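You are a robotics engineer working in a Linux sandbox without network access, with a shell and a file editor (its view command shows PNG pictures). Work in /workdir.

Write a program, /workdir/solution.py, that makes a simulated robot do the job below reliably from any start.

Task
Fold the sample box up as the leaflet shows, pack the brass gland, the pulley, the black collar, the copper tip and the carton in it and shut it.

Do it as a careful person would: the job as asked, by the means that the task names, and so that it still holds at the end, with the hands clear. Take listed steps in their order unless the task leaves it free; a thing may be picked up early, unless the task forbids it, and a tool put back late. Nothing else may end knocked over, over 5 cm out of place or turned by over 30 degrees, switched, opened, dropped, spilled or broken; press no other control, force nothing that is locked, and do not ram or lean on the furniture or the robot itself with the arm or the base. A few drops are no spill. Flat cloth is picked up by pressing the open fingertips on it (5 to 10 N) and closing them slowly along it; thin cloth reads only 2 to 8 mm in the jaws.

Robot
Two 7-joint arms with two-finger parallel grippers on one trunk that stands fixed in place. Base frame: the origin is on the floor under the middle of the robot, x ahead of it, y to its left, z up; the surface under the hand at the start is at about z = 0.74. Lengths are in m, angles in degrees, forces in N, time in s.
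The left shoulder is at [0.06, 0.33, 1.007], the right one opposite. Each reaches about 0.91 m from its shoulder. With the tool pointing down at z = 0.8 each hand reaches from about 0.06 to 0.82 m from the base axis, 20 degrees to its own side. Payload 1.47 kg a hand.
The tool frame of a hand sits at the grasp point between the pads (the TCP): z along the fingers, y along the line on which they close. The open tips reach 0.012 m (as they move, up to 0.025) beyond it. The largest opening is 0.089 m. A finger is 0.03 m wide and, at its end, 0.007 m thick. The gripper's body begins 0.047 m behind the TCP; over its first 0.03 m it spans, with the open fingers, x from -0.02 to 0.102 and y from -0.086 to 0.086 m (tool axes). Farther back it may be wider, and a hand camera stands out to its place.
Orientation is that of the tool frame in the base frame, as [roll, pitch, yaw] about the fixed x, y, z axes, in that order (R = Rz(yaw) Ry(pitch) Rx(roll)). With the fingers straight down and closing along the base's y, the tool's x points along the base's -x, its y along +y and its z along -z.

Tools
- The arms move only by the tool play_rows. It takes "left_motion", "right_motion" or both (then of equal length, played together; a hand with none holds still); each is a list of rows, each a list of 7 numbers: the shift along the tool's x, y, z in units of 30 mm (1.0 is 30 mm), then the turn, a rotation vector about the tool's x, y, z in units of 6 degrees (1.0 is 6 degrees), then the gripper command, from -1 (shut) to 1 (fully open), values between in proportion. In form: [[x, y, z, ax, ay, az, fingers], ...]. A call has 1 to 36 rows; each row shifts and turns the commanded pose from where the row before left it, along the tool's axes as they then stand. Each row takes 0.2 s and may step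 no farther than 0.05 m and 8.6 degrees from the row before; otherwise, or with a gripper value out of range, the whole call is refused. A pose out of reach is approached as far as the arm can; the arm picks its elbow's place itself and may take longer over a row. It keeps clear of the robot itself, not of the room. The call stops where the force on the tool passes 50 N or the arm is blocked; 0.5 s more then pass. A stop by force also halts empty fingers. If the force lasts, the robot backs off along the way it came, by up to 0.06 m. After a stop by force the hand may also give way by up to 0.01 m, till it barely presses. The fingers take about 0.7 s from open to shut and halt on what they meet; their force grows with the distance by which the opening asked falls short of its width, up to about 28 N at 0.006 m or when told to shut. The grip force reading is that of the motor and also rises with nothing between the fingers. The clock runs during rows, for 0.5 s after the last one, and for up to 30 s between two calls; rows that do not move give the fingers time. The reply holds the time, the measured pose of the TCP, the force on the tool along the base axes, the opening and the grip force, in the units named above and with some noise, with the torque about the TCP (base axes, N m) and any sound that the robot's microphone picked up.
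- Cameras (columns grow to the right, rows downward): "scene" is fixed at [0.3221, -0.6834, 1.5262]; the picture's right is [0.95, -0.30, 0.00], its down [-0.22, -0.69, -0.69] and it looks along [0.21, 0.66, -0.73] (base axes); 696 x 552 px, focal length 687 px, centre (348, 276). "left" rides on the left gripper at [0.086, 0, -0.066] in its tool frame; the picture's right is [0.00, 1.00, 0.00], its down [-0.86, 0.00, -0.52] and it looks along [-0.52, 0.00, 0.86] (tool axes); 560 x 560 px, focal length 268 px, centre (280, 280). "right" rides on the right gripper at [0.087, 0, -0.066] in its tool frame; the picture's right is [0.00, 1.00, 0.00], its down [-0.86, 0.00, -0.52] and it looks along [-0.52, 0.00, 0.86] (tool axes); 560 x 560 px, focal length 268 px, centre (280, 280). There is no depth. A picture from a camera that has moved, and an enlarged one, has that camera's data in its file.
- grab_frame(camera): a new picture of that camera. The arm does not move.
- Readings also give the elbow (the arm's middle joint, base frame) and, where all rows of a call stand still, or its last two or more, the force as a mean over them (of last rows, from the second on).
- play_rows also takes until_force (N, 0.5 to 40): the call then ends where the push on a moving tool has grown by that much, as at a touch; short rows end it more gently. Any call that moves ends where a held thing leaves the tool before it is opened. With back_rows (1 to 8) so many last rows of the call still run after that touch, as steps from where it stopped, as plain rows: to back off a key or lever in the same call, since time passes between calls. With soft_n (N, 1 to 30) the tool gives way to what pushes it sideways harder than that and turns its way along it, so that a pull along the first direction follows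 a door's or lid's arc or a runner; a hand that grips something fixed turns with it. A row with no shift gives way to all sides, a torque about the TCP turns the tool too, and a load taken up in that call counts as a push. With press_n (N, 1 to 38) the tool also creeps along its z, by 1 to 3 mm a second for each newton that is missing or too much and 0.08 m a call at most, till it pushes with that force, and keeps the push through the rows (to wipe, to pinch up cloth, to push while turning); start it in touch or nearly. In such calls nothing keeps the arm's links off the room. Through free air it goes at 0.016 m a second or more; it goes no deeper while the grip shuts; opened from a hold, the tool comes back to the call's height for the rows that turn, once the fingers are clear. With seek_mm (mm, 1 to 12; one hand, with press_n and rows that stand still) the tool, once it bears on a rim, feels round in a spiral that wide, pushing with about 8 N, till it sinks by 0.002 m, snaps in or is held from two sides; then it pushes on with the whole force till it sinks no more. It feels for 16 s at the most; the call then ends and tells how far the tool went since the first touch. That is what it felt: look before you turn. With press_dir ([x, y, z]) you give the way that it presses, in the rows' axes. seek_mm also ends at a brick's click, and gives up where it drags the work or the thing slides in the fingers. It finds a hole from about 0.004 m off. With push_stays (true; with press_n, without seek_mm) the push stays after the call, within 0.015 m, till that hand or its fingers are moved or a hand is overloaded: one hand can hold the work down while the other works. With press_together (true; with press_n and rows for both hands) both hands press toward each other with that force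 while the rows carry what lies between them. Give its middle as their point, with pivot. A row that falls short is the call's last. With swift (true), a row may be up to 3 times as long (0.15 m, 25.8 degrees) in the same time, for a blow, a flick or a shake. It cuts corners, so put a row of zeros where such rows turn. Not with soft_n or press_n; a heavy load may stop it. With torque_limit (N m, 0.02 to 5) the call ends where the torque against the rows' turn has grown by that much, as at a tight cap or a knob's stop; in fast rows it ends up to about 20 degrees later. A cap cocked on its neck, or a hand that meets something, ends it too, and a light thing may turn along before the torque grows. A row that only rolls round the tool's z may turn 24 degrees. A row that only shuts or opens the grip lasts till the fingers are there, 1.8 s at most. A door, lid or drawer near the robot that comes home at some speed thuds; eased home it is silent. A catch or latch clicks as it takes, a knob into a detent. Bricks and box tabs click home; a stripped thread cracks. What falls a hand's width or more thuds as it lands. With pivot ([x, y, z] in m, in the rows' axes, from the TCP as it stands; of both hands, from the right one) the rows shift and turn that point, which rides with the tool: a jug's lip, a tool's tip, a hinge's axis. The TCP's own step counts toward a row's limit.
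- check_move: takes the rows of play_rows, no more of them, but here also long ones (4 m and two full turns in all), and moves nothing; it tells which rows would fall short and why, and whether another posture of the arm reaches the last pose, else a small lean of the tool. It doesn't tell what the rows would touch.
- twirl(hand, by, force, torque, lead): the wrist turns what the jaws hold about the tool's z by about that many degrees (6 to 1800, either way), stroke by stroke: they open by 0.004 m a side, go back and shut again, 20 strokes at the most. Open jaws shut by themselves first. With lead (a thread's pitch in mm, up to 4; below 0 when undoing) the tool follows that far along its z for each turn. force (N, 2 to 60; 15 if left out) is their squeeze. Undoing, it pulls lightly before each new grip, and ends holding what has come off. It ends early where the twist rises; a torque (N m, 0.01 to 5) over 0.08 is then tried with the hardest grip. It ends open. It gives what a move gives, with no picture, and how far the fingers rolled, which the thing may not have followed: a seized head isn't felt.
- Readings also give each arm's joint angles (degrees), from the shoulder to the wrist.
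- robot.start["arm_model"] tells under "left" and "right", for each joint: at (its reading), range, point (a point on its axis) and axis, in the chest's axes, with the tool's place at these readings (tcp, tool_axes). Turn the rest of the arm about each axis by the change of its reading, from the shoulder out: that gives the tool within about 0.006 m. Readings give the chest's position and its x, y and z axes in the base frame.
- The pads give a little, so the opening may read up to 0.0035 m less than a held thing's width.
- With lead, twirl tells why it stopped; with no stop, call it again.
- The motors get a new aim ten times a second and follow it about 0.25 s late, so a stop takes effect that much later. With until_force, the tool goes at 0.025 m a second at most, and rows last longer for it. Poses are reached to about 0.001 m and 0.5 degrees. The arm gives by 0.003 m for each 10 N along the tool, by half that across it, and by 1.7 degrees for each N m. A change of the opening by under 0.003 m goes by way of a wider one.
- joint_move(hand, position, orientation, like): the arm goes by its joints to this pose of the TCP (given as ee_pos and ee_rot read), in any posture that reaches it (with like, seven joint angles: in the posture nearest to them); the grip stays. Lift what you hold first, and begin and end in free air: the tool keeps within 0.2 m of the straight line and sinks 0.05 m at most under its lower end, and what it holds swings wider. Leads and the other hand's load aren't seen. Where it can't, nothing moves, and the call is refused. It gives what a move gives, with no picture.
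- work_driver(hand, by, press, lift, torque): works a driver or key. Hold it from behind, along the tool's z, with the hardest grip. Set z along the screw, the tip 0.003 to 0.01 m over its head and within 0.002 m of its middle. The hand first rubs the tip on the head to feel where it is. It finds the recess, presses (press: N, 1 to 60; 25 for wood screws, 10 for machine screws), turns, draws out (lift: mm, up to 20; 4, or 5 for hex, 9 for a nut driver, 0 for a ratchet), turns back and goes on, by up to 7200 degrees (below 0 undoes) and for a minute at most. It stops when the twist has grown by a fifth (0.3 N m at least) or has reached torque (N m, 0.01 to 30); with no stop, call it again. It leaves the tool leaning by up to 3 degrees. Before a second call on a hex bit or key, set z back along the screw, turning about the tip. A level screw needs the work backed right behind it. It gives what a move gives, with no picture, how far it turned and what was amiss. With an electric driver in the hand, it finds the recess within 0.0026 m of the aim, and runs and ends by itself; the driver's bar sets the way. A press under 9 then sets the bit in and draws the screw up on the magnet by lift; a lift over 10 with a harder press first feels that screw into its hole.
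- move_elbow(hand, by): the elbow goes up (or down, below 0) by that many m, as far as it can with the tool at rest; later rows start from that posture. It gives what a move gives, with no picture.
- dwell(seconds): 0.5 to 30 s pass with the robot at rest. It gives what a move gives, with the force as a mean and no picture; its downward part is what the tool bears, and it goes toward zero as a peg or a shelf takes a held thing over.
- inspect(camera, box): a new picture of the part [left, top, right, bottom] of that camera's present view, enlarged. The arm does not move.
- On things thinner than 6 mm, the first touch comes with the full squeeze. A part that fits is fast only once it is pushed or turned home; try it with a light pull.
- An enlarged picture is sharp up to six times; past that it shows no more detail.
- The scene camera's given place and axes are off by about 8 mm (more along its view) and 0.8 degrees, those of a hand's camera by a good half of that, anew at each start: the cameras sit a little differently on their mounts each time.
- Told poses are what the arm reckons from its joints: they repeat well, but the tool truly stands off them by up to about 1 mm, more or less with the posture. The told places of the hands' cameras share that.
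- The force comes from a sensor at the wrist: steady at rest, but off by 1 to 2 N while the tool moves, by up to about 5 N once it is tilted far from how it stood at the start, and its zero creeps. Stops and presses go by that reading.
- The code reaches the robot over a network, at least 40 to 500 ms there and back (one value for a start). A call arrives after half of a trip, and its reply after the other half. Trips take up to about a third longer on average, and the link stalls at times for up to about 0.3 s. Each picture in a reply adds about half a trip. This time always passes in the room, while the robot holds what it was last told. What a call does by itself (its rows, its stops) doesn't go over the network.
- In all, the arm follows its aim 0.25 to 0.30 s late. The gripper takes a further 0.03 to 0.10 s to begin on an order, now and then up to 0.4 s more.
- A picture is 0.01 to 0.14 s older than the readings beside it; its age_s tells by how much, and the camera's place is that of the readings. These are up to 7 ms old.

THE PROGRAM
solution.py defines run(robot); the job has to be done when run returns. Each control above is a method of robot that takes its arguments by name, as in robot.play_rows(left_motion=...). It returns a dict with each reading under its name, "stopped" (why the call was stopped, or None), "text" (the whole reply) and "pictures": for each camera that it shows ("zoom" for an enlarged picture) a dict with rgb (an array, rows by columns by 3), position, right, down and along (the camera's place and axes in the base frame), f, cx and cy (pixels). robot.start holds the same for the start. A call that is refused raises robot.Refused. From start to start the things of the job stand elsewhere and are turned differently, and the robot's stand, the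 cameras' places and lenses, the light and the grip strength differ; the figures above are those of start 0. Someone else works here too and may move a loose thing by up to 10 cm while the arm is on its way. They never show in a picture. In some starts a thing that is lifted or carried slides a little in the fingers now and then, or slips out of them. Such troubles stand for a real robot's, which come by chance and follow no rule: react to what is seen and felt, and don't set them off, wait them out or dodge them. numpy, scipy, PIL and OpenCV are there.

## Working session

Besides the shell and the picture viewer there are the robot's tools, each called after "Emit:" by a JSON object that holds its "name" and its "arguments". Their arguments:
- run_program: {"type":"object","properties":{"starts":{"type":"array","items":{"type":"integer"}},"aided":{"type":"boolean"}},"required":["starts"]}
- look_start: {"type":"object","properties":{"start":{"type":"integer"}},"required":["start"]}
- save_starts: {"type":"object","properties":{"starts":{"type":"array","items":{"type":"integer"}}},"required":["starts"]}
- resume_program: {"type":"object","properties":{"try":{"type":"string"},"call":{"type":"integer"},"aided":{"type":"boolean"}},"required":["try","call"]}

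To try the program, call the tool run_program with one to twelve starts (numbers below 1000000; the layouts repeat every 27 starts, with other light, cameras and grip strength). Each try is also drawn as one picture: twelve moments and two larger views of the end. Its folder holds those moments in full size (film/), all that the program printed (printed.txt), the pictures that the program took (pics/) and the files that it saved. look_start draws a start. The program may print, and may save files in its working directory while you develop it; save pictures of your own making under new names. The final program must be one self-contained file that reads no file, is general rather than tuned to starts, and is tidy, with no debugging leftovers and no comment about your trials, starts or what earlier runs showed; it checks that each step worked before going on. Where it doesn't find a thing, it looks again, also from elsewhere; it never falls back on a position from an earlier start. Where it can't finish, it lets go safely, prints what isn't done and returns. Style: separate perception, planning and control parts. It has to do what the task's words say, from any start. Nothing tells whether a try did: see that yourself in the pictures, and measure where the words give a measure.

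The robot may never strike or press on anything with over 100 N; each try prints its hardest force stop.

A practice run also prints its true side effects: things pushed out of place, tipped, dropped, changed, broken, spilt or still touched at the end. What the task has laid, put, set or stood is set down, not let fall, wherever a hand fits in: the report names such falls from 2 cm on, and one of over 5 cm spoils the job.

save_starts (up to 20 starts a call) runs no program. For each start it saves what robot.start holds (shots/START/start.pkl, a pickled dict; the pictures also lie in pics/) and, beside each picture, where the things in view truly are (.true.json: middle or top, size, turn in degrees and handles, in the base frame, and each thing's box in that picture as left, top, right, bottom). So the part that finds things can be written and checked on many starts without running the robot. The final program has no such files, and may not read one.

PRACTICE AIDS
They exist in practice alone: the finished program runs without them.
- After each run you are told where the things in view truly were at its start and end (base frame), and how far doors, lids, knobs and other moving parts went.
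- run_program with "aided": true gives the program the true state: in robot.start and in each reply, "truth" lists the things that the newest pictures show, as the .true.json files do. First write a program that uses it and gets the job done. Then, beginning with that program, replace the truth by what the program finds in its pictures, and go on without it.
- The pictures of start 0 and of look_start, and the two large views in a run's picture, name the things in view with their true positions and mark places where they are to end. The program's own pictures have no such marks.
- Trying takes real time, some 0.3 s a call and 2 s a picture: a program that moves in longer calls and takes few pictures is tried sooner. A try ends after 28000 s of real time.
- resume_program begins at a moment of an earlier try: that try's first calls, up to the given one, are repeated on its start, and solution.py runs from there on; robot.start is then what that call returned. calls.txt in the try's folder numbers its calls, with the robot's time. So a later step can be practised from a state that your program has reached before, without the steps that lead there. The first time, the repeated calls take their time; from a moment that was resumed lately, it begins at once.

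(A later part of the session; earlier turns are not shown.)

```bash
cd /workdir && cat src/5_control.py dev/shim.py tools/build.py tools/log.sh tools/lib.py
```

```text
# ======================================================================================================
# Control
# ======================================================================================================

MAX_ROWS = 36
MAX_TURN = 8.0
GIVE = 0.55


class Slipped(Trouble):
    """A part left the fingers."""


class Arms:
    """Turns poses in the base frame into rows, and keeps track of where each hand has been told to be."""

    def __init__(self, robot):
        self.robot, self.reply = robot, robot.start
        self.aim = {hand: self.measured(hand) for hand in HANDS}
        self.force_zero = {hand: np.zeros(3) for hand in HANDS}
        self.carrying = None
        self.clicks = 0

    def measured(self, hand):
        return Pose(1000 * vec(*self.reply[hand + "_ee_pos"]),
                    Rotation.from_euler("xyz", self.reply[hand + "_ee_rot"], degrees=True).as_matrix(),
                    min(1000 * self.reply[hand + "_finger_gap"], 89))

    def force(self, hand):
        return vec(*self.reply[hand + "_ft_force"]) - self.force_zero[hand]

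    def picture(self, hand):
        return self.robot.grab_frame(camera=hand)["pictures"][hand]

    def steps(self, hand, poses, stride, free):
        """Cuts the way through the poses into rows. In free air the hand turns the way its wrist allows."""
        last, way = self.aim[hand], []
        joint = SIGN[hand] * self.reply[hand + "_joint angles"][6]
        twisted = joint + wrap(twist(hand, last) - joint)
        for pose in poses:
            (lean, side), (next_lean, next_side) = lean_and_heading(last.axes), lean_and_heading(pose.axes)
            roll = wrap(next_side - side)
            twisted += roll - wrap(heading(wrist_offset(hand, pose)) - heading(wrist_offset(hand, last)))
            if free and abs(twisted) > 180:
                roll, twisted = roll - 360 * np.sign(twisted), wrap(twisted)
            bend = np.linalg.norm(next_lean - lean)
            count = int(max(np.linalg.norm(pose.tcp - last.tcp) / stride, (abs(roll) + bend) / MAX_TURN)) + 1
            for t in np.arange(1, count + 1) / count:
                tilt = Rotation.from_rotvec(np.radians(lean + t * (next_lean - lean))).as_matrix()
                way.append(Pose(last.tcp + t * (pose.tcp - last.tcp), tilt @ tool_axes(bearing(side + t * roll)),
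                                last.gap + t * (pose.gap - last.gap)))
            last = pose
        gap = self.aim[hand].gap
        for index, pose in enumerate(way):
            gap = pose.gap if abs(pose.gap - gap) > 3.05 or pose.gap == 0 else gap
            way[index] = pose._replace(gap=gap)
        return way

    def rows(self, hand, way):
        rows = []
        for last, pose in zip([self.aim[hand]] + way, way):
            rotation = Rotation.from_matrix(last.axes.T @ pose.axes).as_rotvec(degrees=True)
            rows.append([*((pose.tcp - last.tcp) @ last.axes / 30), *(rotation / 6), min(pose.gap / 44.5 - 1, 1)])
        return np.array(rows).tolist()

    def play(self, paths, stride=40, free=False, **options):
        """Moves the hands through their poses. Tells whether a touch that was asked for ended the move."""
        ways = {hand: self.steps(hand, poses, stride, free) for hand, poses in paths.items()}
        length = max(map(len, ways.values())) + free
        ways = {hand: way + way[-1:] * (length - len(way)) for hand, way in ways.items()}
        done = 0
        while done < length:
            batch = {hand: way[done:done + MAX_ROWS] for hand, way in ways.items()}
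            try:
                self.reply = self.robot.play_rows(
                    **{hand + "_motion": self.rows(hand, way) for hand, way in batch.items()}, **options)
            except self.robot.Refused as refusal:
                raise Trouble(f"a move was refused: {refusal}") from refusal
            self.clicks += sum(heard.count("click") for heard in re.findall("heard:.*", self.reply["text"]))
            stop = self.reply["stopped"]
            if not stop:
                for hand, way in batch.items():
                    self.arrive(hand, way[-1], free and done + MAX_ROWS >= length, options)
                done += MAX_ROWS
                continue
            row = int((re.findall(r"row (\d+)", stop) or [1])[0])
            touched = "as much as was asked" in stop
            for hand, way in batch.items():
                self.halt(hand, way[:row], touched)
            if touched:
                return True
            if "held thing left" not in stop:
                raise Trouble(stop)
            if self.carrying:
                raise Slipped(f"the {self.carrying} left the fingers")
            done += row
        return False

    def arrive(self, hand, target, free, options):
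        """Corrects the reckoning of the told pose by the measured one, where that can be done."""
        measured, force = self.measured(hand), self.force(hand)
        miss = measured.tcp - target.tcp
        self.aim[hand] = target
        if "press_n" in options:
            direction = target.axes @ options["press_dir"]
            self.aim[hand] = shifted(target, direction * (direction @ (miss - GIVE * force)))
        elif "out of reach" in self.reply["text"] and np.linalg.norm(miss) > 5:
            self.aim[hand] = measured._replace(gap=target.gap)
            raise Trouble(f"the {hand} hand does not reach a pose")
        elif free:
            self.force_zero[hand] = self.force_zero[hand] + force
            error = Rotation.from_matrix(target.axes.T @ measured.axes).as_rotvec()
            trust = 1 if np.linalg.norm(miss) > 1.2 else 0.3
            self.aim[hand] = Pose(target.tcp + trust * miss,
                                  target.axes @ Rotation.from_rotvec(0.3 * error).as_matrix(), target.gap)
        elif np.linalg.norm(miss - GIVE * force) > 2 + 0.4 * np.linalg.norm(force):
            self.aim[hand] = shifted(target, miss - GIVE * force)

    def halt(self, hand, way, on_line):
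        """After a stop the told pose is the measured one or, after a touch, the nearest one on the way."""
        measured, nearest = self.measured(hand), []
        for last, pose in zip([self.aim[hand]] + way, way):
            leg = pose.tcp - last.tcp
            nearest.append(shifted(pose, -leg * np.clip((pose.tcp - measured.tcp) @ leg / max(leg @ leg, 1e-9), 0, 1)))
        self.aim[hand] = (min(nearest, key=lambda pose: np.linalg.norm(pose.tcp - measured.tcp)) if on_line
                          else measured._replace(gap=way[-1].gap))

    def travel(self, frame, **paths):
        """Moves one hand or both through free air."""
        self.play({hand: [placed(frame, pose) for pose in poses] for hand, poses in paths.items()}, 45, True)


class Hand:
    """One hand, with poses and directions given in a frame on the table."""

    def __init__(self, arms, name, frame):
        self.arms, self.name, self.frame = arms, name, frame

    def local(self, pose):
        return Pose(self.frame.to_local(pose.tcp), self.frame.axes.T @ pose.axes, pose.gap)

    @property
    def aim(self):
        return self.local(self.arms.aim[self.name])

    @property
    def pose(self):
        return self.local(self.arms.measured(self.name))

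    @property
    def force(self):
        return self.arms.force(self.name) @ self.frame.axes

    def travel(self, *poses):
        self.arms.travel(self.frame, **{self.name: poses})

    def move(self, *poses, stride=40, **options):
        return self.arms.play({self.name: [placed(self.frame, pose) for pose in poses]}, stride, **options)

    def feel(self, shift, force):
        """Moves slowly, at most that far, and tells whether it touched something."""
        return self.move(shifted(self.aim, shift), stride=4, until_force=force)

    def press(self, direction, force, poses=None, **options):
        direction = (direction / np.linalg.norm(direction)) @ self.aim.axes
        self.move(*(poses or [self.aim] * 6), press_n=force, press_dir=direction.tolist(), **options)

    def grip(self, gap):
        self.move(*[self.aim._replace(gap=gap)] * 2)
        return self.pose.gap

    def rise(self, height):
        self.travel(raised(self.aim, max(height, tip_of(self.aim)[2])))

    def hold_down(self, pose, force):
        self.travel(raised(pose, 80), pose)
        self.press(-W, force, push_stays=True)
        if not -2 < tip_of(self.pose)[2] < tip_of(pose)[2] or self.force[2] < force / 2:
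            raise Trouble("the card is not held down")

    def pinch(self, pose, opening, thickness):
        """Comes along the fingers, shuts them, and checks that they hold that much card."""
        self.travel(shifted(pose, -60 * pose.axes[:, 2], opening))
        self.move(pose._replace(gap=opening), stride=20)
        self.shut_on(thickness)

    def shut_on(self, thickness):
        gap = self.grip(0)
        if not thickness - 1.6 < gap < thickness + 2.5:
            raise Trouble(f"the fingers hold {gap:.1f} mm instead of {thickness:.0f} mm of card")

    def unpinch(self, opening=30, distance=60):
        self.grip(opening)
        self.travel(shifted(self.aim, -distance * self.aim.axes[:, 2]))

    def lift_edge(self, crease, camera, angle):
        """Presses a pad on a panel's free edge and lifts it by friction. Gives the crease where it was felt."""
        start = edge_pose(crease, camera, angle)
        self.travel(raised(start, 80), raised(start, 36))
        if not self.feel(-39 * W, 2) or tip_of(self.pose, crease.outward)[2] > 2.5:
            raise Trouble("the fingertip does not find the table beside the card")
        self.move(shifted(self.aim, -0.5 * W))
        if not self.feel(-16 * crease.outward, 5):
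            raise Trouble("the fingertip does not find the card's edge")
        self.press(-crease.outward, 13)
        felt = (tip_of(self.pose, crease.outward) - crease.hinge) @ crease.outward - crease.length * cos(angle)
        crease = crease._replace(hinge=crease.hinge + np.clip(felt + 1, -6, 6) * crease.outward)

        def edge(a):
            return crease.length * (crease.outward * cos(a) + W * sin(a))
        for low, high in itertools.pairwise(np.linspace(angle, 60, 5)):
            arc = [shifted(self.aim, edge(a) - edge(low)) for a in np.linspace(low, high, 5)[1:]]
            self.press(-edge((low + high) / 2), 13, arc)
            if np.linalg.norm(tip_of(self.pose, crease.outward) - crease.hinge) < crease.length - 9:
                raise Trouble("the card's edge slid off the pad")
        self.travel(shifted(self.aim, 38 * crease.outward))
        return crease

    def fold_over(self, crease, camera, angle, limit, force):
        """Folds a panel from `angle` on past upright, so that it springs back to about upright."""
        if angle < 22:
            crease, angle = self.lift_edge(crease, camera, angle), 28
        else:
            self.travel(raised(shifted(pad_push(crease, camera, angle), 14 * crease.outward), 80))
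        self.move(shifted(pad_push(crease, camera, angle), 8 * crease.outward))
        self.move(*[pad_push(crease, camera, a) for a in np.append(np.arange(angle, limit, 8), limit)])
        if force:
            self.press(-crease.outward * sin(limit) + W * cos(limit), force)
        self.move(*[pad_push(crease, camera, a, 26) for a in np.linspace(limit - 10, 0.42 * limit, 7)])
        self.rise(80)




# ---- dev shim ----
import pickle, os, sys, time, traceback
np.set_printoptions(precision=1,suppress=True,linewidth=220)
_M={}; exec(open('/workdir/dev/model.py').read(),_M) if False else exec(MODEL_SRC,_M)
_log=open('log.txt','w',buffering=1)
def L(*a): print(*a,file=_log)
_print=print
def print(*a,**k):
    _print(*a,**k)
    if 'file' not in k: _print('PRINT',*a,file=_log)
class Spy:
    def __init__(s,r,n): s.r=r; s.n=n; s.start=r.start; s.Refused=r.Refused; s.T={}; s.job=None; s.ways={}; s.see(r.start); s.shown={}
    def see(s,o):
        if o.get('truth'):
            s.T={k:t for k,t in s.T.items() if k=='sample box'}
            for t in o['truth']: s.T[t['name']]=t
    def true_box(s):
        T=s.T; b=T.get('sample box')
        if not b: return None
        yaw=b['yaw']+90
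        for n1,n2,k in(('left side','right side',-90),('back wall','front wall',0)):
            if 'sample box '+n1 in T and 'sample box '+n2 in T:
                d=np.array(T['sample box '+n1]['pivot'])-T['sample box '+n2]['pivot']; y=heading(d)+k
                if abs(wrap(y-yaw))<1.2: yaw=yaw+wrap(y-yaw)/2
        return Place(b['centre'][0]*1000,b['centre'][1]*1000,yaw)
    def state(s):
        tb=s.true_box(); sc=s.job.scene; out=''
        if tb and sc.box:
            sh=lambda n:''.join(w[0] for w in n[11:].split())
            now={sh(n):round(t['now']) for n,t in s.T.items() if 'now' in t}
            out=' '.join(f'{k}={v}' for k,v in now.items() if abs(v-s.shown.get(k,0))>=2); s.shown.update({k:v for k,v in now.items() if abs(v-s.shown.get(k,0))>=2})
            d=sc.box.to_local(tb.to_base(np.zeros(3))); b=s.T['sample box']
            out+=f" box({d[0]:.0f},{d[1]:.0f};{wrap(tb.yaw-sc.box.yaw):.1f}"+(f" tilt{b['tilt']}" if b['tilt'] else '')+')'
        return out
    def __getattr__(s,name):
        f=getattr(s.r,name)
        def call(**kw):
            s.n+=1; o=f(**kw); s.see(o)
            if name=='play_rows':
                a=s.job.arms; fr=s.job.scene.box if s.job.station else ROOM; hs=[h for h in HANDS if h+'_motion' in kw]
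                W_={h:s.ways[h] if h in hs else [a.measured(h)] for h in HANDS}; n=max(map(len,W_.values()))
                cl=min(_M['clearance'](*[W_[h][min(k,len(W_[h])-1)] for h in HANDS]) for k in range(n))
                a.reply=o; parts=[]
                for h in hs:
                    H=Hand(a,h,fr); F=H.force
                    parts.append(f"{h[0].upper()}({','.join('%.0f'%x for x in tip_of(H.pose))})g{H.pose.gap:.1f}"+(f" F({','.join('%.0f'%x for x in F)})" if np.linalg.norm(F)>1.5 else ''))
                extra=[l[:150] for l in o['text'].split('\n') if not re.match(r'(left|right)(_| joints allow)|chest|time_s|stopped',l)]
                st=o['stopped'] or ''; st='touch' if 'as much' in st else 'LEFT-TOOL' if 'held thing' in st else st[:90]
                held=''
                if a.carrying in s.T:
                    t=s.T[a.carrying]; P=a.measured(hs[0]); held=f"held{(np.array(t['centre'])*1000-tip_of(P))@P.axes} t{t['tilt']}"
                L(s.n,'%.0fs'%o['time_s'],*parts,st,'P%d'%kw['press_n'] if 'press_n' in kw else '',s.state(),held,*extra,f'!!CLEAR {cl:.0f}' if cl<8 else '')
            return o
        return call
def _spy_methods():
    rows=Arms.rows
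    def rows2(self,hand,way): self.robot.ways[hand]=way; return rows(self,hand,way)
    Arms.rows=rows2
    fb=Scene.fit
    def fit2(self,views,rough,creases):
        ok=fb(self,views,rough,creases); f=_last['fit']; sp=self.arms.robot
        L('   FIT',ok,f'n{f.count} a{f.agreement:.2f}',vec(*self.box),{k:round(v) for k,v in self.folds.items() if k in self.springy},sp.state()); return ok
    Scene.fit=fit2
    sp_=Scene.spot
    def spot2(self,name,views,near=None):
        ok=sp_(self,name,views,near); sp=self.arms.robot; p=self.parts.get(name); f=_last['fit']; t=sp.T.get(name)
        L('   SPOT',name,ok,ok and vec(*p),f'n{f.count} a{f.agreement:.2f}',*( ['err',vec(p.x-t['centre'][0]*1000,p.y-t['centre'][1]*1000,wrap(p.yaw-t['yaw'],PARTS[name].period or .001)),'tilt',t['tilt']] if t and ok else [])); return ok
    Scene.spot=spot2
_last={}
_fo=fit_outline
def fit_outline(*a,**k): _last['fit']=_fo(*a,**k); return _last['fit']
_cal=calibrate
def calibrate(views,place,doubt):
    p,f=_cal(views,place,doubt); L('   CAL',vec(*p),f'n{f.count} a{f.agreement:.2f}',np.round(f.values[3:],2).tolist()); return p,f
_spy_methods()
def _dump(job,k):
    sc=job.scene; a=job.arms
    plain=lambda x:{n:tuple(v) for n,v in x.items()}
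    st=dict(k=k,n=a.robot.n,aim=plain(a.aim),zero=a.force_zero,eyes={h:vars(e) for h,e in sc.eyes.items()},table=sc.table and tuple(sc.table),box=sc.box and tuple(sc.box),folds=sc.folds,parts=plain(sc.parts),springy=sc.springy,
        stations=job.stations and [(tuple(s.place),*s[1:]) for s in job.stations],station=job.station and (tuple(job.station.place),*job.station[1:]),
        extra={n:v for n,v in vars(job).items() if n not in('arms','scene','stations','station')})
    pickle.dump(st,open(f'state{k}.pkl','wb'))
def _load(job,st):
    sc=job.scene; a=job.arms
    a.aim={h:Pose(*v) for h,v in st['aim'].items()}; a.force_zero=st['zero']
    for h in HANDS: vars(sc.eyes[h]).update(st['eyes'][h])
    sc.table=st['table'] and Table(*st['table']); sc.box=st['box'] and Place(*st['box']); sc.folds=st['folds']; sc.parts={n:Place(*v) for n,v in st['parts'].items()}; sc.springy=st['springy']
    S=lambda s:Station(Place(*s[0]),*s[1:])
    job.stations=st['stations'] and [S(s) for s in st['stations']]; job.station=st['station'] and S(st['station']); vars(job).update(st['extra'])
def run(robot):
    st=pickle.loads(STATE) if STATE else None
    if 'left_ee_pos' not in robot.start: robot.start=robot.dwell(seconds=0.5); st['n']+=1
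    spy=Spy(robot,st['n'] if st else 0); job=spy.job=Job(spy); k0=0
    if st: _load(job,st); k0=st['k']
    if 'experiment' in globals(): return experiment(job)
    steps=job.steps()
    for k in range(k0,min(len(steps),STOP)):
        _dump(job,k); L(f'## {k} {steps[k][0]} (resume at call {spy.n})')
        try: ok=job.carry_out(*steps[k])
        except Exception: L(traceback.format_exc()); raise
        if k==0 and ok: L('   table',vec(*job.scene.table[:4]),'stations',[vec(*s.place) for s in job.stations],'obst',[(o.min(0),o.max(0)) for o in job.scene.table.obstacles])
        if not ok: print('FAILED at',k,steps[k][0]); break
    else: _dump(job,k+1); L(f'## {k+1} end (resume at call {spy.n})'); print('reached',k+1)
    if STOP>len(steps): job.leave()
"""build.py final | build.py [stop=N] [from=RUN:STEP] [tries=N] [x=experiment.py]"""
import sys,glob,pickle,os
os.chdir('/workdir')
src=''.join(open(f).read() for f in sorted(glob.glob('src/*.py')))
if sys.argv[1:]!=['final']:
    o=dict(a.split('=') for a in sys.argv[1:]); state=None
    if 'from' in o:
        r,k=o['from'].split(':'); d=glob.glob(f'runs/{r}*')[0]; state=open(f'{d}/state{k}.pkl','rb').read(); print('resume',os.path.basename(d),'call',pickle.loads(state)['n'])
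    src+=f"\nMODEL_SRC={open('dev/model.py').read()!r}\nSTATE={state!r}\nSTOP={o.get('stop',99)}\nTRIES={o.get('tries','TRIES')}\n"+open('dev/shim.py').read()
    if 'x' in o: src+=open(o['x']).read()
open('solution.py','w').write(src); compile(src,'solution.py','exec')
d=$(ls -d /workdir/runs/${1}*|tail -1); sed -n "/^## ${2:-0} /,/^## ${3:-99} /p" $d/log.txt | cut -c1-${4:-170}
import pickle,json,glob,sys,os,time
for _f in ('1_base','2_models','3_perception','4_planning','5_control','6_job'):
    _p=f'/workdir/src/{_f}.py'
    if os.path.exists(_p): exec(compile(open(_p).read(),_p,'exec'))
np.set_printoptions(precision=1,suppress=True,linewidth=200)
def own_screens(pic,gap=89):
    A=np.array([pic['right'],pic['down'],pic['along']]); C=np.array([[0,1,0],[-.856,0,-.517],[-.517,0,.856]]); R=A.T@C
    p=np.array(pic['position'])*1000-R@vec(86,0,-66)
    return [s@R.T+p for s in gripper_solids(gap)]
def true_box(T): b=T['sample box']; return Place(b['centre'][0]*1000,b['centre'][1]*1000,b['yaw']+90)
def shot_truth(s):
    T={}
    for f in glob.glob(f'/workdir/shots/{s}/pics/*.true.json'):
        for t in json.load(open(f))['things']: T[t['name']]=t
    return T
def overlay(view,rgb,solids,col=(255,0,0),k=1):
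    im=cv2.resize(rgb,None,fx=k,fy=k,interpolation=cv2.INTER_CUBIC) if rgb.shape[0]==view.shape[0] else rgb
    for s in solids:
        c=view.project(s)
        if not np.isnan(c).any(): cv2.polylines(im,[cv2.convexHull(np.round(((c+.5)*k-.5)*16).astype(np.int32))],True,col,1,cv2.LINE_AA,4)
    return im
```

```bash
cd /workdir && sed -n 1,260p src/6_job.py
```

```text
# ======================================================================================================
# The job
# ======================================================================================================

TRIES = 4
CARRY_HEIGHT = 58
TRAVEL_HEIGHT = 150


class Scene:
    """What is known of the table, the box and the parts, and the looks that keep it up to date."""

    def __init__(self, arms):
        self.arms = arms
        self.eyes = {hand: Eye() for hand in HANDS}
        self.table = self.box = None
        self.folds, self.parts = {}, {}
        self.springy = set()

    def view(self, hand):
        screens = [solid @ pose.axes.T + pose.tcp
                   for pose in map(self.arms.measured, HANDS) for solid in gripper_solids(pose.gap)]
        return View(self.arms.picture(hand), self.eyes[hand], screens)

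    def views_from(self, frame, pose_of):
        self.arms.travel(frame, **{hand: [pose_of(hand)] for hand in HANDS})
        return [self.view(hand) for hand in HANDS]

    def overview(self, aside=0):
        """Six views from high above the table."""
        self.arms.travel(ROOM, **{hand: [raised(Hand(self.arms, hand, ROOM).aim, 320)] for hand in HANDS})
        return [view for x, camera in ((550, U), (550, -U), (340, -U)) for view in self.views_from(
            ROOM, lambda hand: Pose(vec(x, (225 + aside) * SIGN[hand], 340), tool_axes(camera), 89))]

    def survey(self, aside):
        views = self.overview(aside)
        for eye in self.eyes.values():
            eye.learn_colours([view for view in views if view.eye is eye])
        rough = search_box(views, {})
        if rough is None:
            raise Trouble("the blank is not seen")
        self.box, fit = calibrate(views, rough, 4)
        self.table = find_table(views, self.box)
        if fit.agreement < 0.5 or self.table is None:
            raise Trouble("the blank and the table are not seen clearly")
        for name in PARTS:
            self.spot(name, views)
        for name in PARTS:
            if name not in self.parts:
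                self.search(name)

    def calibrate_closely(self, u):
        views = [view for inward in (True, False)
                 for view in self.views_from(self.box, lambda hand: watch_pose(hand, u, inward))]
        self.locate_box(views)
        self.box, _ = calibrate(views, self.box, 2)

    def watch(self, u, creases=()):
        """Looks at the box from both sides: where it is, and how far these creases are folded."""
        views = self.views_from(self.box, lambda hand: watch_pose(hand, u))
        self.locate_box(views, creases)
        return views

    def locate_box(self, views, creases=()):
        if not self.fit(views, self.box, creases):
            if not self.fit(views, search_box(views, self.folds), creases):
                views = self.overview()
                if not self.fit(views, search_box(views, self.folds), creases):
                    raise Trouble("the box is not found")

    def fit(self, views, rough, creases):
        if rough is None:
            return False
        place, folds = fit_box(views, rough, self.folds, searches=(16, 8))[0], dict(self.folds)
        for name in creases:
            folds[name] = measure_fold(views, place, folds, name)
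        place, angles, fit = fit_box(views, place, folds, sorted(self.springy.union(creases)))
        if fit.agreement > 0.5 and fit.count > 40:
            self.box, self.folds = place._replace(yaw=wrap(place.yaw)), {**folds, **angles}
            return True
        return False

    def solids(self, without=None):
        """Everything on the table that a hand has to keep clear of."""
        return (standing_solids(self.table) + [self.box.to_base(solid) for solid in joined(box_solids(self.folds))]
                + [solid for name, place in self.parts.items() if name != without
                   for solid in part_solids(name, place, self.floor(place))])

    def floor(self, place):
        """The height of what a part at this place stands on."""
        point = self.box.to_local(place.to_base(np.zeros(3)))
        flat = [solid for solid in joined(box_solids(self.folds)) if solid[:, 2].max() < 2 * CARD]
        return CARD if clearance(point, flat) <= 0 else 0.0

    def spot(self, name, views, near=None):
        """Finds a part in these views, anywhere on the table or near a place."""
        table = self.table
        grid = Grid.around(near.xy, 150) if near else Grid(table.near, table.far, table.right, table.left)
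        allowed = ~grown(grid.fill(table.obstacles), 3) & (grid.x > table.near - 5)
        place = search_part(views, name, grid, allowed)
        if place is None:
            return False
        view = min(views, key=lambda view: np.linalg.norm(view.position[:2] - place.xy))
        fitted, fit = fit_part(view, name, place, self.floor(place))
        self.parts[name] = fitted if fit.count > 8 and fit.agreement > 0.3 else place
        return True

    def search(self, name):
        """Looks for a part all over the table."""
        if not any(self.spot(name, self.overview(aside)) for aside in (0, 150, -60)):
            raise Trouble(f"the {name} is not found")


class Job:
    def __init__(self, robot):
        self.arms = Arms(robot)
        self.scene = Scene(self.arms)
        self.stations = self.station = None

    def steps(self):
        """The leaflet's steps in its order; the lid's wings and flap are creased while it still lies flat."""
        steps = [("find the blank and the parts", self.survey), ("make room to fold", self.make_room)]
        steps += [(f"fold the {hand} side up", partial(self.fold_side, hand)) for hand in HANDS]
        steps += [(f"fold the {hand} ears in", partial(self.fold_ears, hand)) for hand in HANDS[::-1]]
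        steps += [("fold and lock the front wall", self.fold_front), ("pull the box nearer", partial(self.drag_to, 1))]
        steps += [(f"crease the {hand} wing", partial(self.fold_wing, hand)) for hand in HANDS]
        steps += [("crease the flap", self.fold_flap), ("raise the back wall", self.raise_back),
                  ("set the box ready for packing", partial(self.drag_to, 2))]
        steps += [(f"pack the {name}", partial(self.pack, name)) for name in SLOTS]
        return steps + [("shut the lid", self.shut_lid)]

    def carry_out(self, title, step):
        """Runs a step until its own checks pass. Tells whether they did."""
        for _ in range(TRIES):
            try:
                step()
                return True
            except Trouble as trouble:
                print(f"{title}: {trouble}")
                self.recover()
        return False

    def recover(self):
        """Lets go, takes the hands clear and looks at the box again."""
        try:
            self.let_go()
            if self.station:
                self.watch(*self.scene.springy)
        except Trouble as trouble:
            print(f"while taking the hands clear: {trouble}")

    def let_go(self):
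        for hand in self.hands(ROOM):
            if self.arms.carrying and hand.aim.gap == 0 and hand.pose.gap > 20:
                hand.feel((3 - tip_of(hand.aim)[2]) * W, 3)
                self.arms.carrying = None
            if hand.aim.gap == 0 and hand.pose.gap > 1.5:
                hand.grip(hand.pose.gap + 14)
            hand.rise(TRAVEL_HEIGHT)
        self.arms.carrying = None

    def leave(self):
        self.let_go()
        self.spread()
        self.arms.travel(ROOM, **{hand: [rest_pose(hand)] for hand in HANDS})

    def hands(self, frame=None, first="left"):
        return [Hand(self.arms, name, frame or self.scene.box) for name in (first, OTHER[first])]

    def spread(self):
        """Lifts the hands and moves them apart, so that they can turn."""
        paths = {}
        for hand in self.hands(self.scene.box if self.station else ROOM):
            s, above = SIGN[hand.name], raised(hand.aim, max(tip_of(hand.aim)[2], 135))
            paths[hand.name] = [above, shifted(above, s * V * max(130 - s * above.tcp[1], 0))]
        self.arms.travel(hand.frame, **paths)

    def watch(self, *creases):
        self.spread()
        return self.scene.watch(self.station.watch_u, creases)

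    def stand_by(self, **poses):
        """Takes each hand beside the box, high up, turned as for the pose it will go to."""
        self.arms.travel(self.scene.box, **{hand: [
            tip_pose((min(pose.tcp[0], 150), 130 * SIGN[hand], 130), pose.axes, pose.gap)]
            for hand, pose in poses.items()})

    def expect(self, crease, angle, least):
        """Looks whether a crease that was just folded has come to rest near that angle."""
        self.scene.folds[crease] = angle
        self.scene.springy.add(crease)
        self.watch(crease)
        if self.scene.folds[crease] < least:
            raise Trouble(f"the {crease} stands at {self.scene.folds[crease]:.0f} degrees only")

    # --- getting ready ------------------------------------------------------------------------------------

    def survey(self):
        self.scene.survey(0 if self.scene.box is None else 60)
        self.stations = choose_stations(self.scene.table, self.scene.box)

    def make_room(self):
        scene, goal = self.scene, self.stations[0].place
        hand, way = plan_slide(scene.box, goal, scene.table)
        self.clear(work_area(self.stations) + swept_area(way))
        self.slide()
        self.station = self.stations[0]
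        self.spread()
        scene.calibrate_closely(self.station.watch_u)
        if np.linalg.norm(scene.box.xy - goal.xy) > 15 or abs(scene.box.yaw) > 4:
            raise Trouble("the blank has not come to its place")

    def clear(self, area):
        """Puts aside the parts that stand in the area, and those that only a leaning hand reaches."""
        scene = self.scene
        while True:
            grasps = {name: self.plan_grasp(name) for name, place in scene.parts.items()}
            due = [name for name, grasp in grasps.items() if grasp.lean or clearance(
                np.vstack(part_solids(name, scene.parts[name])), area) < 0]
            if not due:
                return
            name = max(due, key=lambda name: clearance(
                gripper_points(placed(ROOM, grasps[name].pose)), scene.solids(name)))
            self.park(name, area)

    def slide(self):
        """Slides the flat blank under the open fingertips."""
        scene = self.scene
        name, _ = plan_slide(scene.box, self.stations[0].place, scene.table)
        hand = self.work_alone(name)
        hand.travel(placed(scene.box, Pose(vec(0, 0, 220 - TABLE_Z), tool_axes(U), 80)))
        scene.locate_box([scene.view(name)])
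        _, way = plan_slide(scene.box, self.stations[0].place, scene.table)
        camera = bearing((way[-1].yaw - way[0].yaw) / 2 + heading(way[0].xy - shoulder(name)[:2]) - way[-1].yaw)
        poses = [hand.local(placed(place, tip_pose((0, 0, CARD), tool_axes(camera), 80))) for place in way]
        hand.travel(raised(poses[0], 80), raised(poses[0], 36))
        if not hand.feel(-38 * W, 3) or tip_of(hand.pose)[2] > CARD + 3:
            raise Trouble("the fingertips do not find the blank")
        hand.press(-W, 10)
        hand.press(-W, 10, [shifted(pose, (hand.aim.tcp - pose.tcp)[2] * W) for pose in poses], stride=15)
        hand.move(shifted(hand.aim, 8 * W))
        hand.rise(80)
        scene.box = way[-1]._replace(yaw=0.0)

    def drag_to(self, stage):
        """Moves the box by its front wall."""
        goal = self.stations[stage].place
        if np.linalg.norm(self.scene.box.xy - goal.xy) > 8 or abs(self.scene.box.yaw) > 3:
            grip, hand = double_wall_grip(0, 20), self.hands()[1]
            self.arms.travel(self.scene.box, left=[shifted(watch_pose("left", 0), 150 * V)])
            hand.pinch(grip, 40, 3 * CARD)
            self.scene.box, hand = goal, Hand(self.arms, "right", goal)
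            hand.move(grip, stride=20)
            hand.unpinch(40)
        self.station = self.stations[stage]
        self.watch()
        if np.linalg.norm(self.scene.box.xy - goal.xy) > 12:
            raise Trouble("the box has not come to its place")

    # --- folding ------------------------------------------------------------------------------------------
```

```bash
cd /workdir && sed -n 260,500p src/6_job.py
```

```text
    # --- folding ------------------------------------------------------------------------------------------

    def fold_panel(self, name, crease, camera, holding, limit, force):
        """One hand holds the card down, the other folds a panel over."""
        pusher, holder = self.hands(first=name.split()[0] if name != "flap" else "left")
        self.stand_by(**{pusher.name: edge_pose(crease, camera), holder.name: holding})
        pusher.travel(raised(edge_pose(crease, camera), 110))
        holder.hold_down(holding, 28)
        angle = self.scene.folds.setdefault(name, 0)
        self.scene.springy.add(name)
        pusher.fold_over(crease, camera, max(angle, 0), limit, force)
        holder.rise(80)

    def fold_side(self, hand):
        self.fold_panel(f"{hand} side", SIDE[hand], U, holder_pose(OTHER[hand], 0), 138, 20)
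        self.expect(f"{hand} side", 80, 68)

    def fold_ears(self, side):
        hand, holder = self.hands(first=side)
        holding, folds = holder_pose(holder.name, 0), self.scene.folds
        self.stand_by(**{side: holding._replace(gap=48), holder.name: holding})
        holder.hold_down(holding, 25)
        for end, ear in ((-1, f"{side} front ear"), (1, f"{side} back ear")):
            if folds.get(ear, 0) < 85:
                sweep, pinch, release = ear_poses(side, end, folds[f"{side} side"])
                hand.travel(raised(sweep[0], 80), sweep[0])
                hand.move(*sweep[1:], pinch)
                hand.shut_on(2 * CARD)
                hand.move(release[0], *release)
                folds[ear] = 90
        holder.rise(80)
        self.watch()

    def fold_front(self):
        holder, hand = self.hands()
        folds = self.scene.folds
        self.stand_by(left=front_holder_pose(), right=edge_pose(INNER_WALL, -V))
        hand.travel(raised(edge_pose(INNER_WALL, -V), 110))
        holder.hold_down(front_holder_pose(), 35)
        self.scene.springy |= {"front wall", "inner wall"}
        folds.setdefault("inner wall", 0)
        if folds.setdefault("front wall", 0) < 25:
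            self.raise_front(hand, max(folds["inner wall"], 0))
        way = roll_over_poses()
        hand.travel(raised(way[0], 100), way[0])
        hand.move(*way[1:], stride=6)
        hand.move(double_wall_grip(-15, 19), stride=6)
        hand.shut_on(3 * CARD)
        self.lock_front(holder, hand)
        folds.update({"front wall": 90, "wall top": 88, "inner wall": 92, "left side": 90, "right side": 90})
        self.scene.springy -= {"inner wall", "left side", "right side"}
        self.expect("front wall", 90, 80)
        self.scene.springy.clear()
        folds["front wall"] = 90

    def raise_front(self, hand, bend):
        """Creases the inner wall and then, gripping it, the front wall."""
        if bend < 15:
            hand.lift_edge(INNER_WALL, -V, bend)
        else:
            hand.travel(raised(shifted(inner_wall_push(24, 60), -14 * U), 80))
        hand.move(shifted(inner_wall_push(24, 60), -8 * U))
        hand.move(*[inner_wall_push(angle, 60 if angle < 60 else 50) for angle in range(24, 81, 8)])
        hand.move(*[inner_wall_grip(6, 78, gap) for gap in (40, 28, 16, 6, 0)])
        hand.shut_on(CARD)
        arc = [(6, 78), (20, 72), (40, 60), (60, 48), (76, 39), (90, 30)]
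        hand.move(*[inner_wall_grip(*angles) for angles in arc + [(70, 34), (46, 38)]], stride=6)
        hand.unpinch(30, 40)
        self.scene.folds.update({"front wall": 42, "inner wall": 38})

    def lock_front(self, presser, hand):
        """While one hand pinches the double wall, the other presses on its top until the tabs click home."""
        presser.rise(80)
        frame = self.scene.box
        self.scene.box = Place(*frame.to_base((tip_of(hand.pose)[0] - DOUBLE_WALL_U) * U)[:2], frame.yaw)
        presser, hand = self.hands()
        presser.travel(raised(latch_pose(), 80), latch_pose())
        self.arms.clicks = 0
        for gap in (10, 9.6, 10.4, 9.2, 10, 11):
            presser.press(-W, 35, push_stays=True)
            hand.grip(0)
            hand.move(*[hand.aim._replace(gap=gap)] * 4)
            if self.arms.clicks >= 2:
                break
        presser.rise(90)
        hand.unpinch()

    def fold_wing(self, hand):
        self.fold_panel(f"{hand} wing", WING[hand], U, holder_pose(OTHER[hand], 190), 140, 25)
        self.expect(f"{hand} wing", 91, 82)

    def fold_flap(self):
        """The flap is creased less than the wings: its spring against the front wall will hold the lid shut."""
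        self.fold_panel("flap", FLAP, V, flap_holder_pose(), 118, 0)
        self.expect("flap", 57, 40)

    def raise_back(self):
        hand, holder = self.hands()
        holding = side_grip(holder.name, -10, 18, 0)
        self.stand_by(**{hand.name: wing_grip(hand.name, 0), holder.name: holding})
        holder.pinch(holding, 40, CARD)
        hand.pinch(wing_grip(hand.name, 0), 40, CARD)
        hand.move(*[wing_grip(hand.name, angle) for angle in [*range(5, 96, 5), *range(90, 39, -10)]])
        hand.unpinch()
        holder.unpinch()
        self.station = self.station._replace(watch_u=0)
        self.expect("back wall", 31, 20)

    # --- moving the parts ---------------------------------------------------------------------------------

    def work_alone(self, name):
        """Gives this hand the table: the other one goes to its rest."""
        hand, other = self.hands(ROOM, name)
        if np.linalg.norm(other.aim.tcp - rest_pose(other.name).tcp) > 10:
            other.travel(raised(other.aim, max(tip_of(other.aim)[2], TRAVEL_HEIGHT)), rest_pose(other.name))
        hand.rise(TRAVEL_HEIGHT)
        return hand

    def plan_grasp(self, name):
        place = self.scene.parts[name]
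        return plan_grasp(name, place, self.scene.floor(place), self.scene.solids(name))

    def pick(self, name):
        """Looks at a part from just above until it is where it was thought to be, and lifts it."""
        scene, part = self.scene, PARTS[name]
        for _ in range(TRIES):
            grasp, believed = self.plan_grasp(name), scene.parts[name]
            hand, pose = self.work_alone(grasp.hand), grasp.pose._replace(gap=grasp.opening)
            hand.travel(raised(pose, TRAVEL_HEIGHT), raised(pose, 75))
            if not scene.spot(name, [scene.view(hand.name)], believed):
                scene.search(name)
            found = scene.parts[name]
            roll = wrap(found.yaw - believed.yaw, part.period) if part.period else 0
            if np.linalg.norm(found.xy - believed.xy) < 6 and abs(roll) < 10:
                break
        else:
            raise Trouble(f"the {name} is not seen steadily")
        pose = Pose(pose.tcp + (*(found.xy - believed.xy), 0), turn(W, roll) @ pose.axes, pose.gap)
        hand.move(raised(pose, 55))
        if hand.move(pose, until_force=4) and hand.pose.tcp[2] > pose.tcp[2] + 3:
            raise Trouble(f"the fingers touch something beside the {name}")
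        if not part.width - 5 < hand.grip(0) < part.width + 7:
            raise Trouble(f"the {name} is not in the fingers")
        self.arms.carrying = name
        hand.move(shifted(hand.aim, (CARRY_HEIGHT - scene.floor(found)) * W), stride=20)
        return hand, shifted(pose, -scene.floor(found) * W, 0)

    def put_down(self, hand, name, way, pose):
        """Carries the part along a way and lowers it till it stands."""
        try:
            hand.travel(*[raised(p, CARRY_HEIGHT + GRIP_HEIGHT[name])._replace(gap=0) for p in way + [pose]])
            if hand.pose.gap < PARTS[name].width - 5:
                raise Slipped(f"the {name} left the fingers")
            height = np.inf
            while hand.move(shifted(pose, -5 * W, 0), until_force=2.5) and hand.pose.tcp[2] < height - 1.5:
                height = hand.pose.tcp[2]
                if height < pose.tcp[2] + 2:
                    break
        finally:
            self.scene.parts[name] = Place(*hand.frame.to_base(tip_of(hand.pose))[:2],
                                           hand.frame.yaw + lean_and_heading(hand.pose.axes)[1])
        if hand.pose.tcp[2] > pose.tcp[2] + 10:
            return False
        self.arms.carrying = None
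        hand.grip(hand.pose.gap + 7)
        hand.move(shifted(hand.aim, 30 * W), stride=15)
        hand.rise(100)
        return True

    def set_aside(self, hand, name, pose, area):
        scene = self.scene
        others = [solid for other, place in scene.parts.items() if other != name for solid in part_solids(other, place)]
        spot = parking_spot(hand.name, tip_of(pose)[:2], scene.table, area, others)
        if not self.put_down(hand, name, [], shifted(pose, (*(spot - tip_of(pose)[:2]), 0))):
            raise Trouble(f"something is in the way of the {name}")

    def park(self, name, area):
        hand, pose = self.pick(name)
        self.set_aside(hand, name, pose, area)

    def pack(self, name):
        scene, slot = self.scene, SLOTS[name]
        hand, _ = self.pick(name)
        hand, pose = Hand(self.arms, hand.name, scene.box), slot_pose(hand.name, name, scene.box)
        u, v, _ = hand.aim.tcp
        way = [] if abs(v) < 90 and u < 90 else [hand.aim._replace(tcp=vec(u, np.sign(v) * max(abs(v), 190), 0)),
                                                 pose._replace(tcp=vec(slot.u, np.sign(v) * 170, 0))]
        if not self.put_down(hand, name, way, pose):
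            raise Trouble(f"the {name} does not go down into the box")
        hand.travel(Pose(vec(-60, 0, 125), tool_axes(U), 80))
        if not scene.spot(name, [scene.view(hand.name)], scene.parts[name]):
            raise Trouble(f"the {name} is not seen in the box")
        miss = np.linalg.norm(scene.box.to_local(scene.parts[name].to_base(np.zeros(3)))[:2] - slot[:2])
        if miss > 6:
            raise Trouble(f"the {name} stands {miss:.0f} mm off its place")

    # --- shutting -----------------------------------------------------------------------------------------

    def shut_lid(self):
        self.watch()
        pusher, holder = self.hands()
        folds = self.scene.folds
        back, start = folds["back wall"], folds["back wall"] + folds.setdefault("lid", 0)
        way = [lid_push(np.interp(angle, (start, start + 69), (back, 89)), angle) for angle in np.arange(start, 137, 5)]
        holding, backstop = side_grip("right", -25, 35, 45), backstop_pose()
        self.stand_by(left=way[0], right=holding)
        holder.pinch(holding, 30, CARD)
        pusher.travel(raised(pusher.aim, 190), raised(shifted(way[0], 22 * U), 190), shifted(way[0], 14 * U))
        self.scene.springy.add("lid")
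        pusher.move(*way)
        holder.unpinch(20, 50)
        holder.travel(tip_pose((-40, -170, 90), tool_axes(U, -U, 20), 30), shifted(backstop, (25, -160, 45)),
                      shifted(backstop, (25, 0, 6)))
        holder.move(backstop, stride=10)
        pusher.move(*[lid_push(89, angle) for angle in (142, 148, 155)])
        for angles in ((155, 50, 97), (155, 70, 92), (155, 90, 88), (156, 115, 85), (161, 118, 85), (166.5, 112, 85)):
            pusher.move(*[tuck_pose(*angles)] * 2)
            if np.linalg.norm(pusher.force) > 20:
                raise Trouble("the flap does not go in")
        pusher.move(*[shifted(pusher.aim, -12 * U, pusher.aim.gap + 24)] * 2)
        for angle in (171, 176, 181):
            pusher.move(*[lid_down_pose(angle)] * 2)
            if np.linalg.norm(pusher.force) > 20:
                raise Trouble("the lid does not go down")
        pusher.move(shifted(pusher.aim, 15 * W), stride=8)
        pusher.rise(135)
        holder.travel(shifted(holder.aim, 25 * U))
        folds.update({"back wall": 88, "flap": 90, "left wing": 90, "right wing": 90})
        self.scene.springy = {"back wall"}
        self.expect("lid", 92, 0)
        if folds is not None and self.scene.folds["back wall"] + self.scene.folds["lid"] < 176:
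            raise Trouble("the lid has sprung up again")


def run(robot):
    job = Job(robot)
    left_to_do = job.steps()
    while left_to_do and job.carry_out(*left_to_do[0]):
        left_to_do.pop(0)
    job.leave()
    print("Not done: " + "; ".join(title for title, _ in left_to_do) if left_to_do else "The box is packed and shut.")
```

```bash
cd /workdir && sh tools/log.sh 046 0 99 220; ls runs/046*; tail -8 runs/046*/calls.txt | cut -c1-400; grep -rh "held thing" runs/*/printed.txt runs/*/calls.txt 2>/dev/null | cut -c1-260 | sort | uniq -c | sort -rn | head
```

```text
## 0 find the blank and the parts (resume at call 0)
1 1s L(423,188,320)g88.9 R(436,-157,320)g88.9     
2 6s L(550,225,326)g88.9 R(550,-225,327)g88.9     
5 13s L(550,225,329)g88.9 R(550,-226,329)g88.9     
8 15s L(340,226,329)g88.9 R(340,-226,329)g88.9     
   CAL [501.8  21.8 349.4] n915 a0.97 [3.47, 1.76, 2.79, 0.4, 0.22, 0.02, 3.78, 3.69, -1.89, 0.52, 0.01, -0.26]
   SPOT pulley True [590.8 440.8   0. ] n39 a1.00 err [-1.2 -0.2  0. ] tilt 0
   SPOT carton True [ 557.9 -275.5   36.4] n32 a1.00 err [-0.1 -0.5  0.4] tilt 0
   SPOT black collar True [607.3 278.8  -0. ] n26 a1.00 err [-1.7 -0.2 -0. ] tilt 0
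   SPOT brass gland True [526.4 219.7  -6.2] n16 a0.63 err [  0.4   0.7 -12.2] tilt 0
   SPOT copper tip True [ 417.3 -265.2    0. ] n19 a0.54 err [1.3 0.8 0. ] tilt 0
   table [ 280.  956. -596.  692.] stations [array([460.,  20.,   0.]), array([370.,  20.,   0.]), array([370.,  20.,   0.])] obst [(array([ 736., -476.]), array([924., -92.]))]
## 1 make room to fold (resume at call 10)
11 28s R(330,-330,180)g61.9    box(1,-1;-0.2)  
12 28s L(340,226,329)g88.9    box(1,-1;-0.2)  
13 34s L(526,219,75)g56.9    box(1,-1;-0.3)  
   SPOT brass gland True [523.2 220.   -1.7] n35 a0.47 err [-2.8  1.  -7.7] tilt 0
15 36s L(523,219,56)g56.9    box(1,-1;-0.3)  
16 38s L(523,220,8)g56.9    box(1,-1;-0.3)  
17 40s L(523,220,4)g32.0    box(1,-1;-0.3)  
18 41s L(523,220,62)g32.0    box(1,-1;-0.3) held[ 5.2  0.6 -8.8] t0 
19 42s L(510,254,62)g32.0    box(1,-1;-0.3) held[ 4.8  0.6 -8.6] t0 
20 45s L(510,254,4)g32.0 touch   box(1,-1;-0.3) held[ 4.6 -0.3 -8.9] t0 
21 46s L(510,254,5)g38.5    box(1,-1;-0.3)  
22 48s L(510,254,35)g38.5    box(1,-1;-0.3)  
23 49s L(510,253,100)g38.5    box(1,-1;-0.3)  
24 51s L(510,254,150)g38.5    box(1,-1;-0.3)  
25 53s L(502,21,204)g80.3    box(1,-1;-0.2)  
   FIT True n213 a0.97 [501.3  22.  -10.6] {}  box(2,-1;-0.2)
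27 56s L(502,22,36)g80.3    box(2,-1;-0.2)  
28 58s L(502,22,3)g80.3 touch   box(2,-1;0.0)  
29 60s L(503,21,3)g80.3 F(-2,2,10)  P10  box(3,-1;-0.2)  
30 62s L(475,19,3)g79.9 F(0,1,2) LEFT-TOOL P10  box(-26,-5;4.4)  
31 63s L(474,19,10)g79.6    box(-26,-5;4.2)  
32 64s L(475,20,80)g79.6    box(-26,-5;4.2)  
33 66s L(14,130,133)g79.6 R(-129,-350,180)g61.9    box(15,2;-6.3)  
34 70s L(30,150,128)g87.5 R(30,-149,128)g87.8    box(15,2;-6.4)  
37 76s L(30,115,128)g87.5 R(30,-115,129)g87.8    box(15,2;-6.4)  
   FIT True n722 a0.65 [474.2  22.9  -6.1] {}  box(1,-1;-0.3)
   CAL [474.2  21.7  -6. ] n729 a0.84 [4.12, -1.84, 1.32, -0.19, 0.16, 0.06, 1.7, 0.25, -1.64, 0.09, 0.28, -0.36]
PRINT make room to fold: the blank has not come to its place
40 79s L(4,114,150)g87.5    box(1,0;-0.4)  
41 80s R(28,-115,150)g87.8    box(1,0;-0.4)  
42 81s L(4,130,150)g87.5 R(28,-130,150)g87.8    box(1,0;-0.4)  
43 82s L(30,115,128)g87.5 R(29,-115,127)g87.8    box(1,0;-0.1)  
   FIT True n436 a0.82 [474.1  22.1  -6. ] {}  box(1,0;-0.1)
PRINT FAILED at 1 make room to fold
46 84s L(31,115,151)g87.5    box(1,0;-0.4)  
47 85s R(30,-115,150)g87.8    box(1,0;-0.1)  
48 86s L(31,130,150)g87.5 R(30,-130,150)g87.8    box(1,0;-0.1)  
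49 90s L(-175,291,179)g62.6 R(-107,-365,180)g61.9    box(1,0;-0.1)  
calls.txt
film
film.png
log.txt
pics
printed.txt
solution.py
state0.pkl
state1.pkl
42 81.0 s play_rows
43 82.1 s play_rows
44 82.2 s grab_frame
45 82.5 s grab_frame
46 83.9 s play_rows
47 85.0 s play_rows
48 86.2 s play_rows
49 89.7 s play_rows
      6 stopped in row 1 (right hand): the held thing left the tool; the commanded pose is now the measured one
      1 stopped in row 4 (right hand): the held thing left the tool; the commanded pose is now the measured one
      1 stopped in row 2 (right hand): the held thing left the tool; the commanded pose is now the measured one
      1 95 t159 R tip[-57.8  -0.5  21.3] F[2.6 0.7 0.6] g24.8 STOP row 1 (the held thing left the tool; the comma wt=21 iw=129 fw=89 lbe=70 lfe=90 rfe=90 ls=90 rbe=71 box(3,-1,0;-0,0)
      1 94 t158 R tip[-59.5  -0.5  19.8] F[2.9 0.4 1.5] g24.8 STOP row 1 (the held thing left the tool; the comma wt=22 iw=132 fw=90 lbe=70 lfe=90 rfe=90 ls=90 rbe=71 box(3,-1,0;-0,0)
      1 9 t128 R tip[-130.5  -48.7    4.9] F[-0.7 -0.4 -0.2] g60.1 STOP row 3 (the held thing left the tool; the comma iw=1 ls=64 wt=1 lbe=71 rfe=65 lfe=65 rbe=69 box(5,-1,0;1,0)
      1 86 t147 R tip[-44.    0.9  61.4] F[-0.5  0.1  2.3] g0.0 STOP row 1 (the held thing left the tool; the comma iw=76 lbe=70 wt=20 fw=70 ls=76 lfe=88 rfe=88 rbe=71 box(3,-1,0;1,0)
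      1 42 t173 L tip[42.5 35.6 59.4] F[-0.1  0.1 -0.2] g0.0 STOP row 2 (the held thing left the tool; the comma iw=58 wt=13 fw=13 rfe=66 ls=70 lfe=66 lbe=70 bw=-1 rs=70 box(51,2,1;1,1)
      1 29 t153 R tip[-35.8   2.5  64. ] F[-0.6  0.1  2.3] g0.0 STOP row 1 (the held thing left the tool; the comma iw=52 lbe=67 wt=21 fw=90 ls=70 lfe=108 rfe=107 rbe=69 box(3,-1,0;0,0)
      1 28 t150 R tip[-48.3 -12.8  61.3] F[-0.9 -0.5  2.1] g0.0 STOP row 1 (the held thing left the tool; the comma iw=75 lbe=70 wt=24 fw=68 ls=75 rfe=90 lfe=90 rbe=71 box(2,-1,0;1,0)
```

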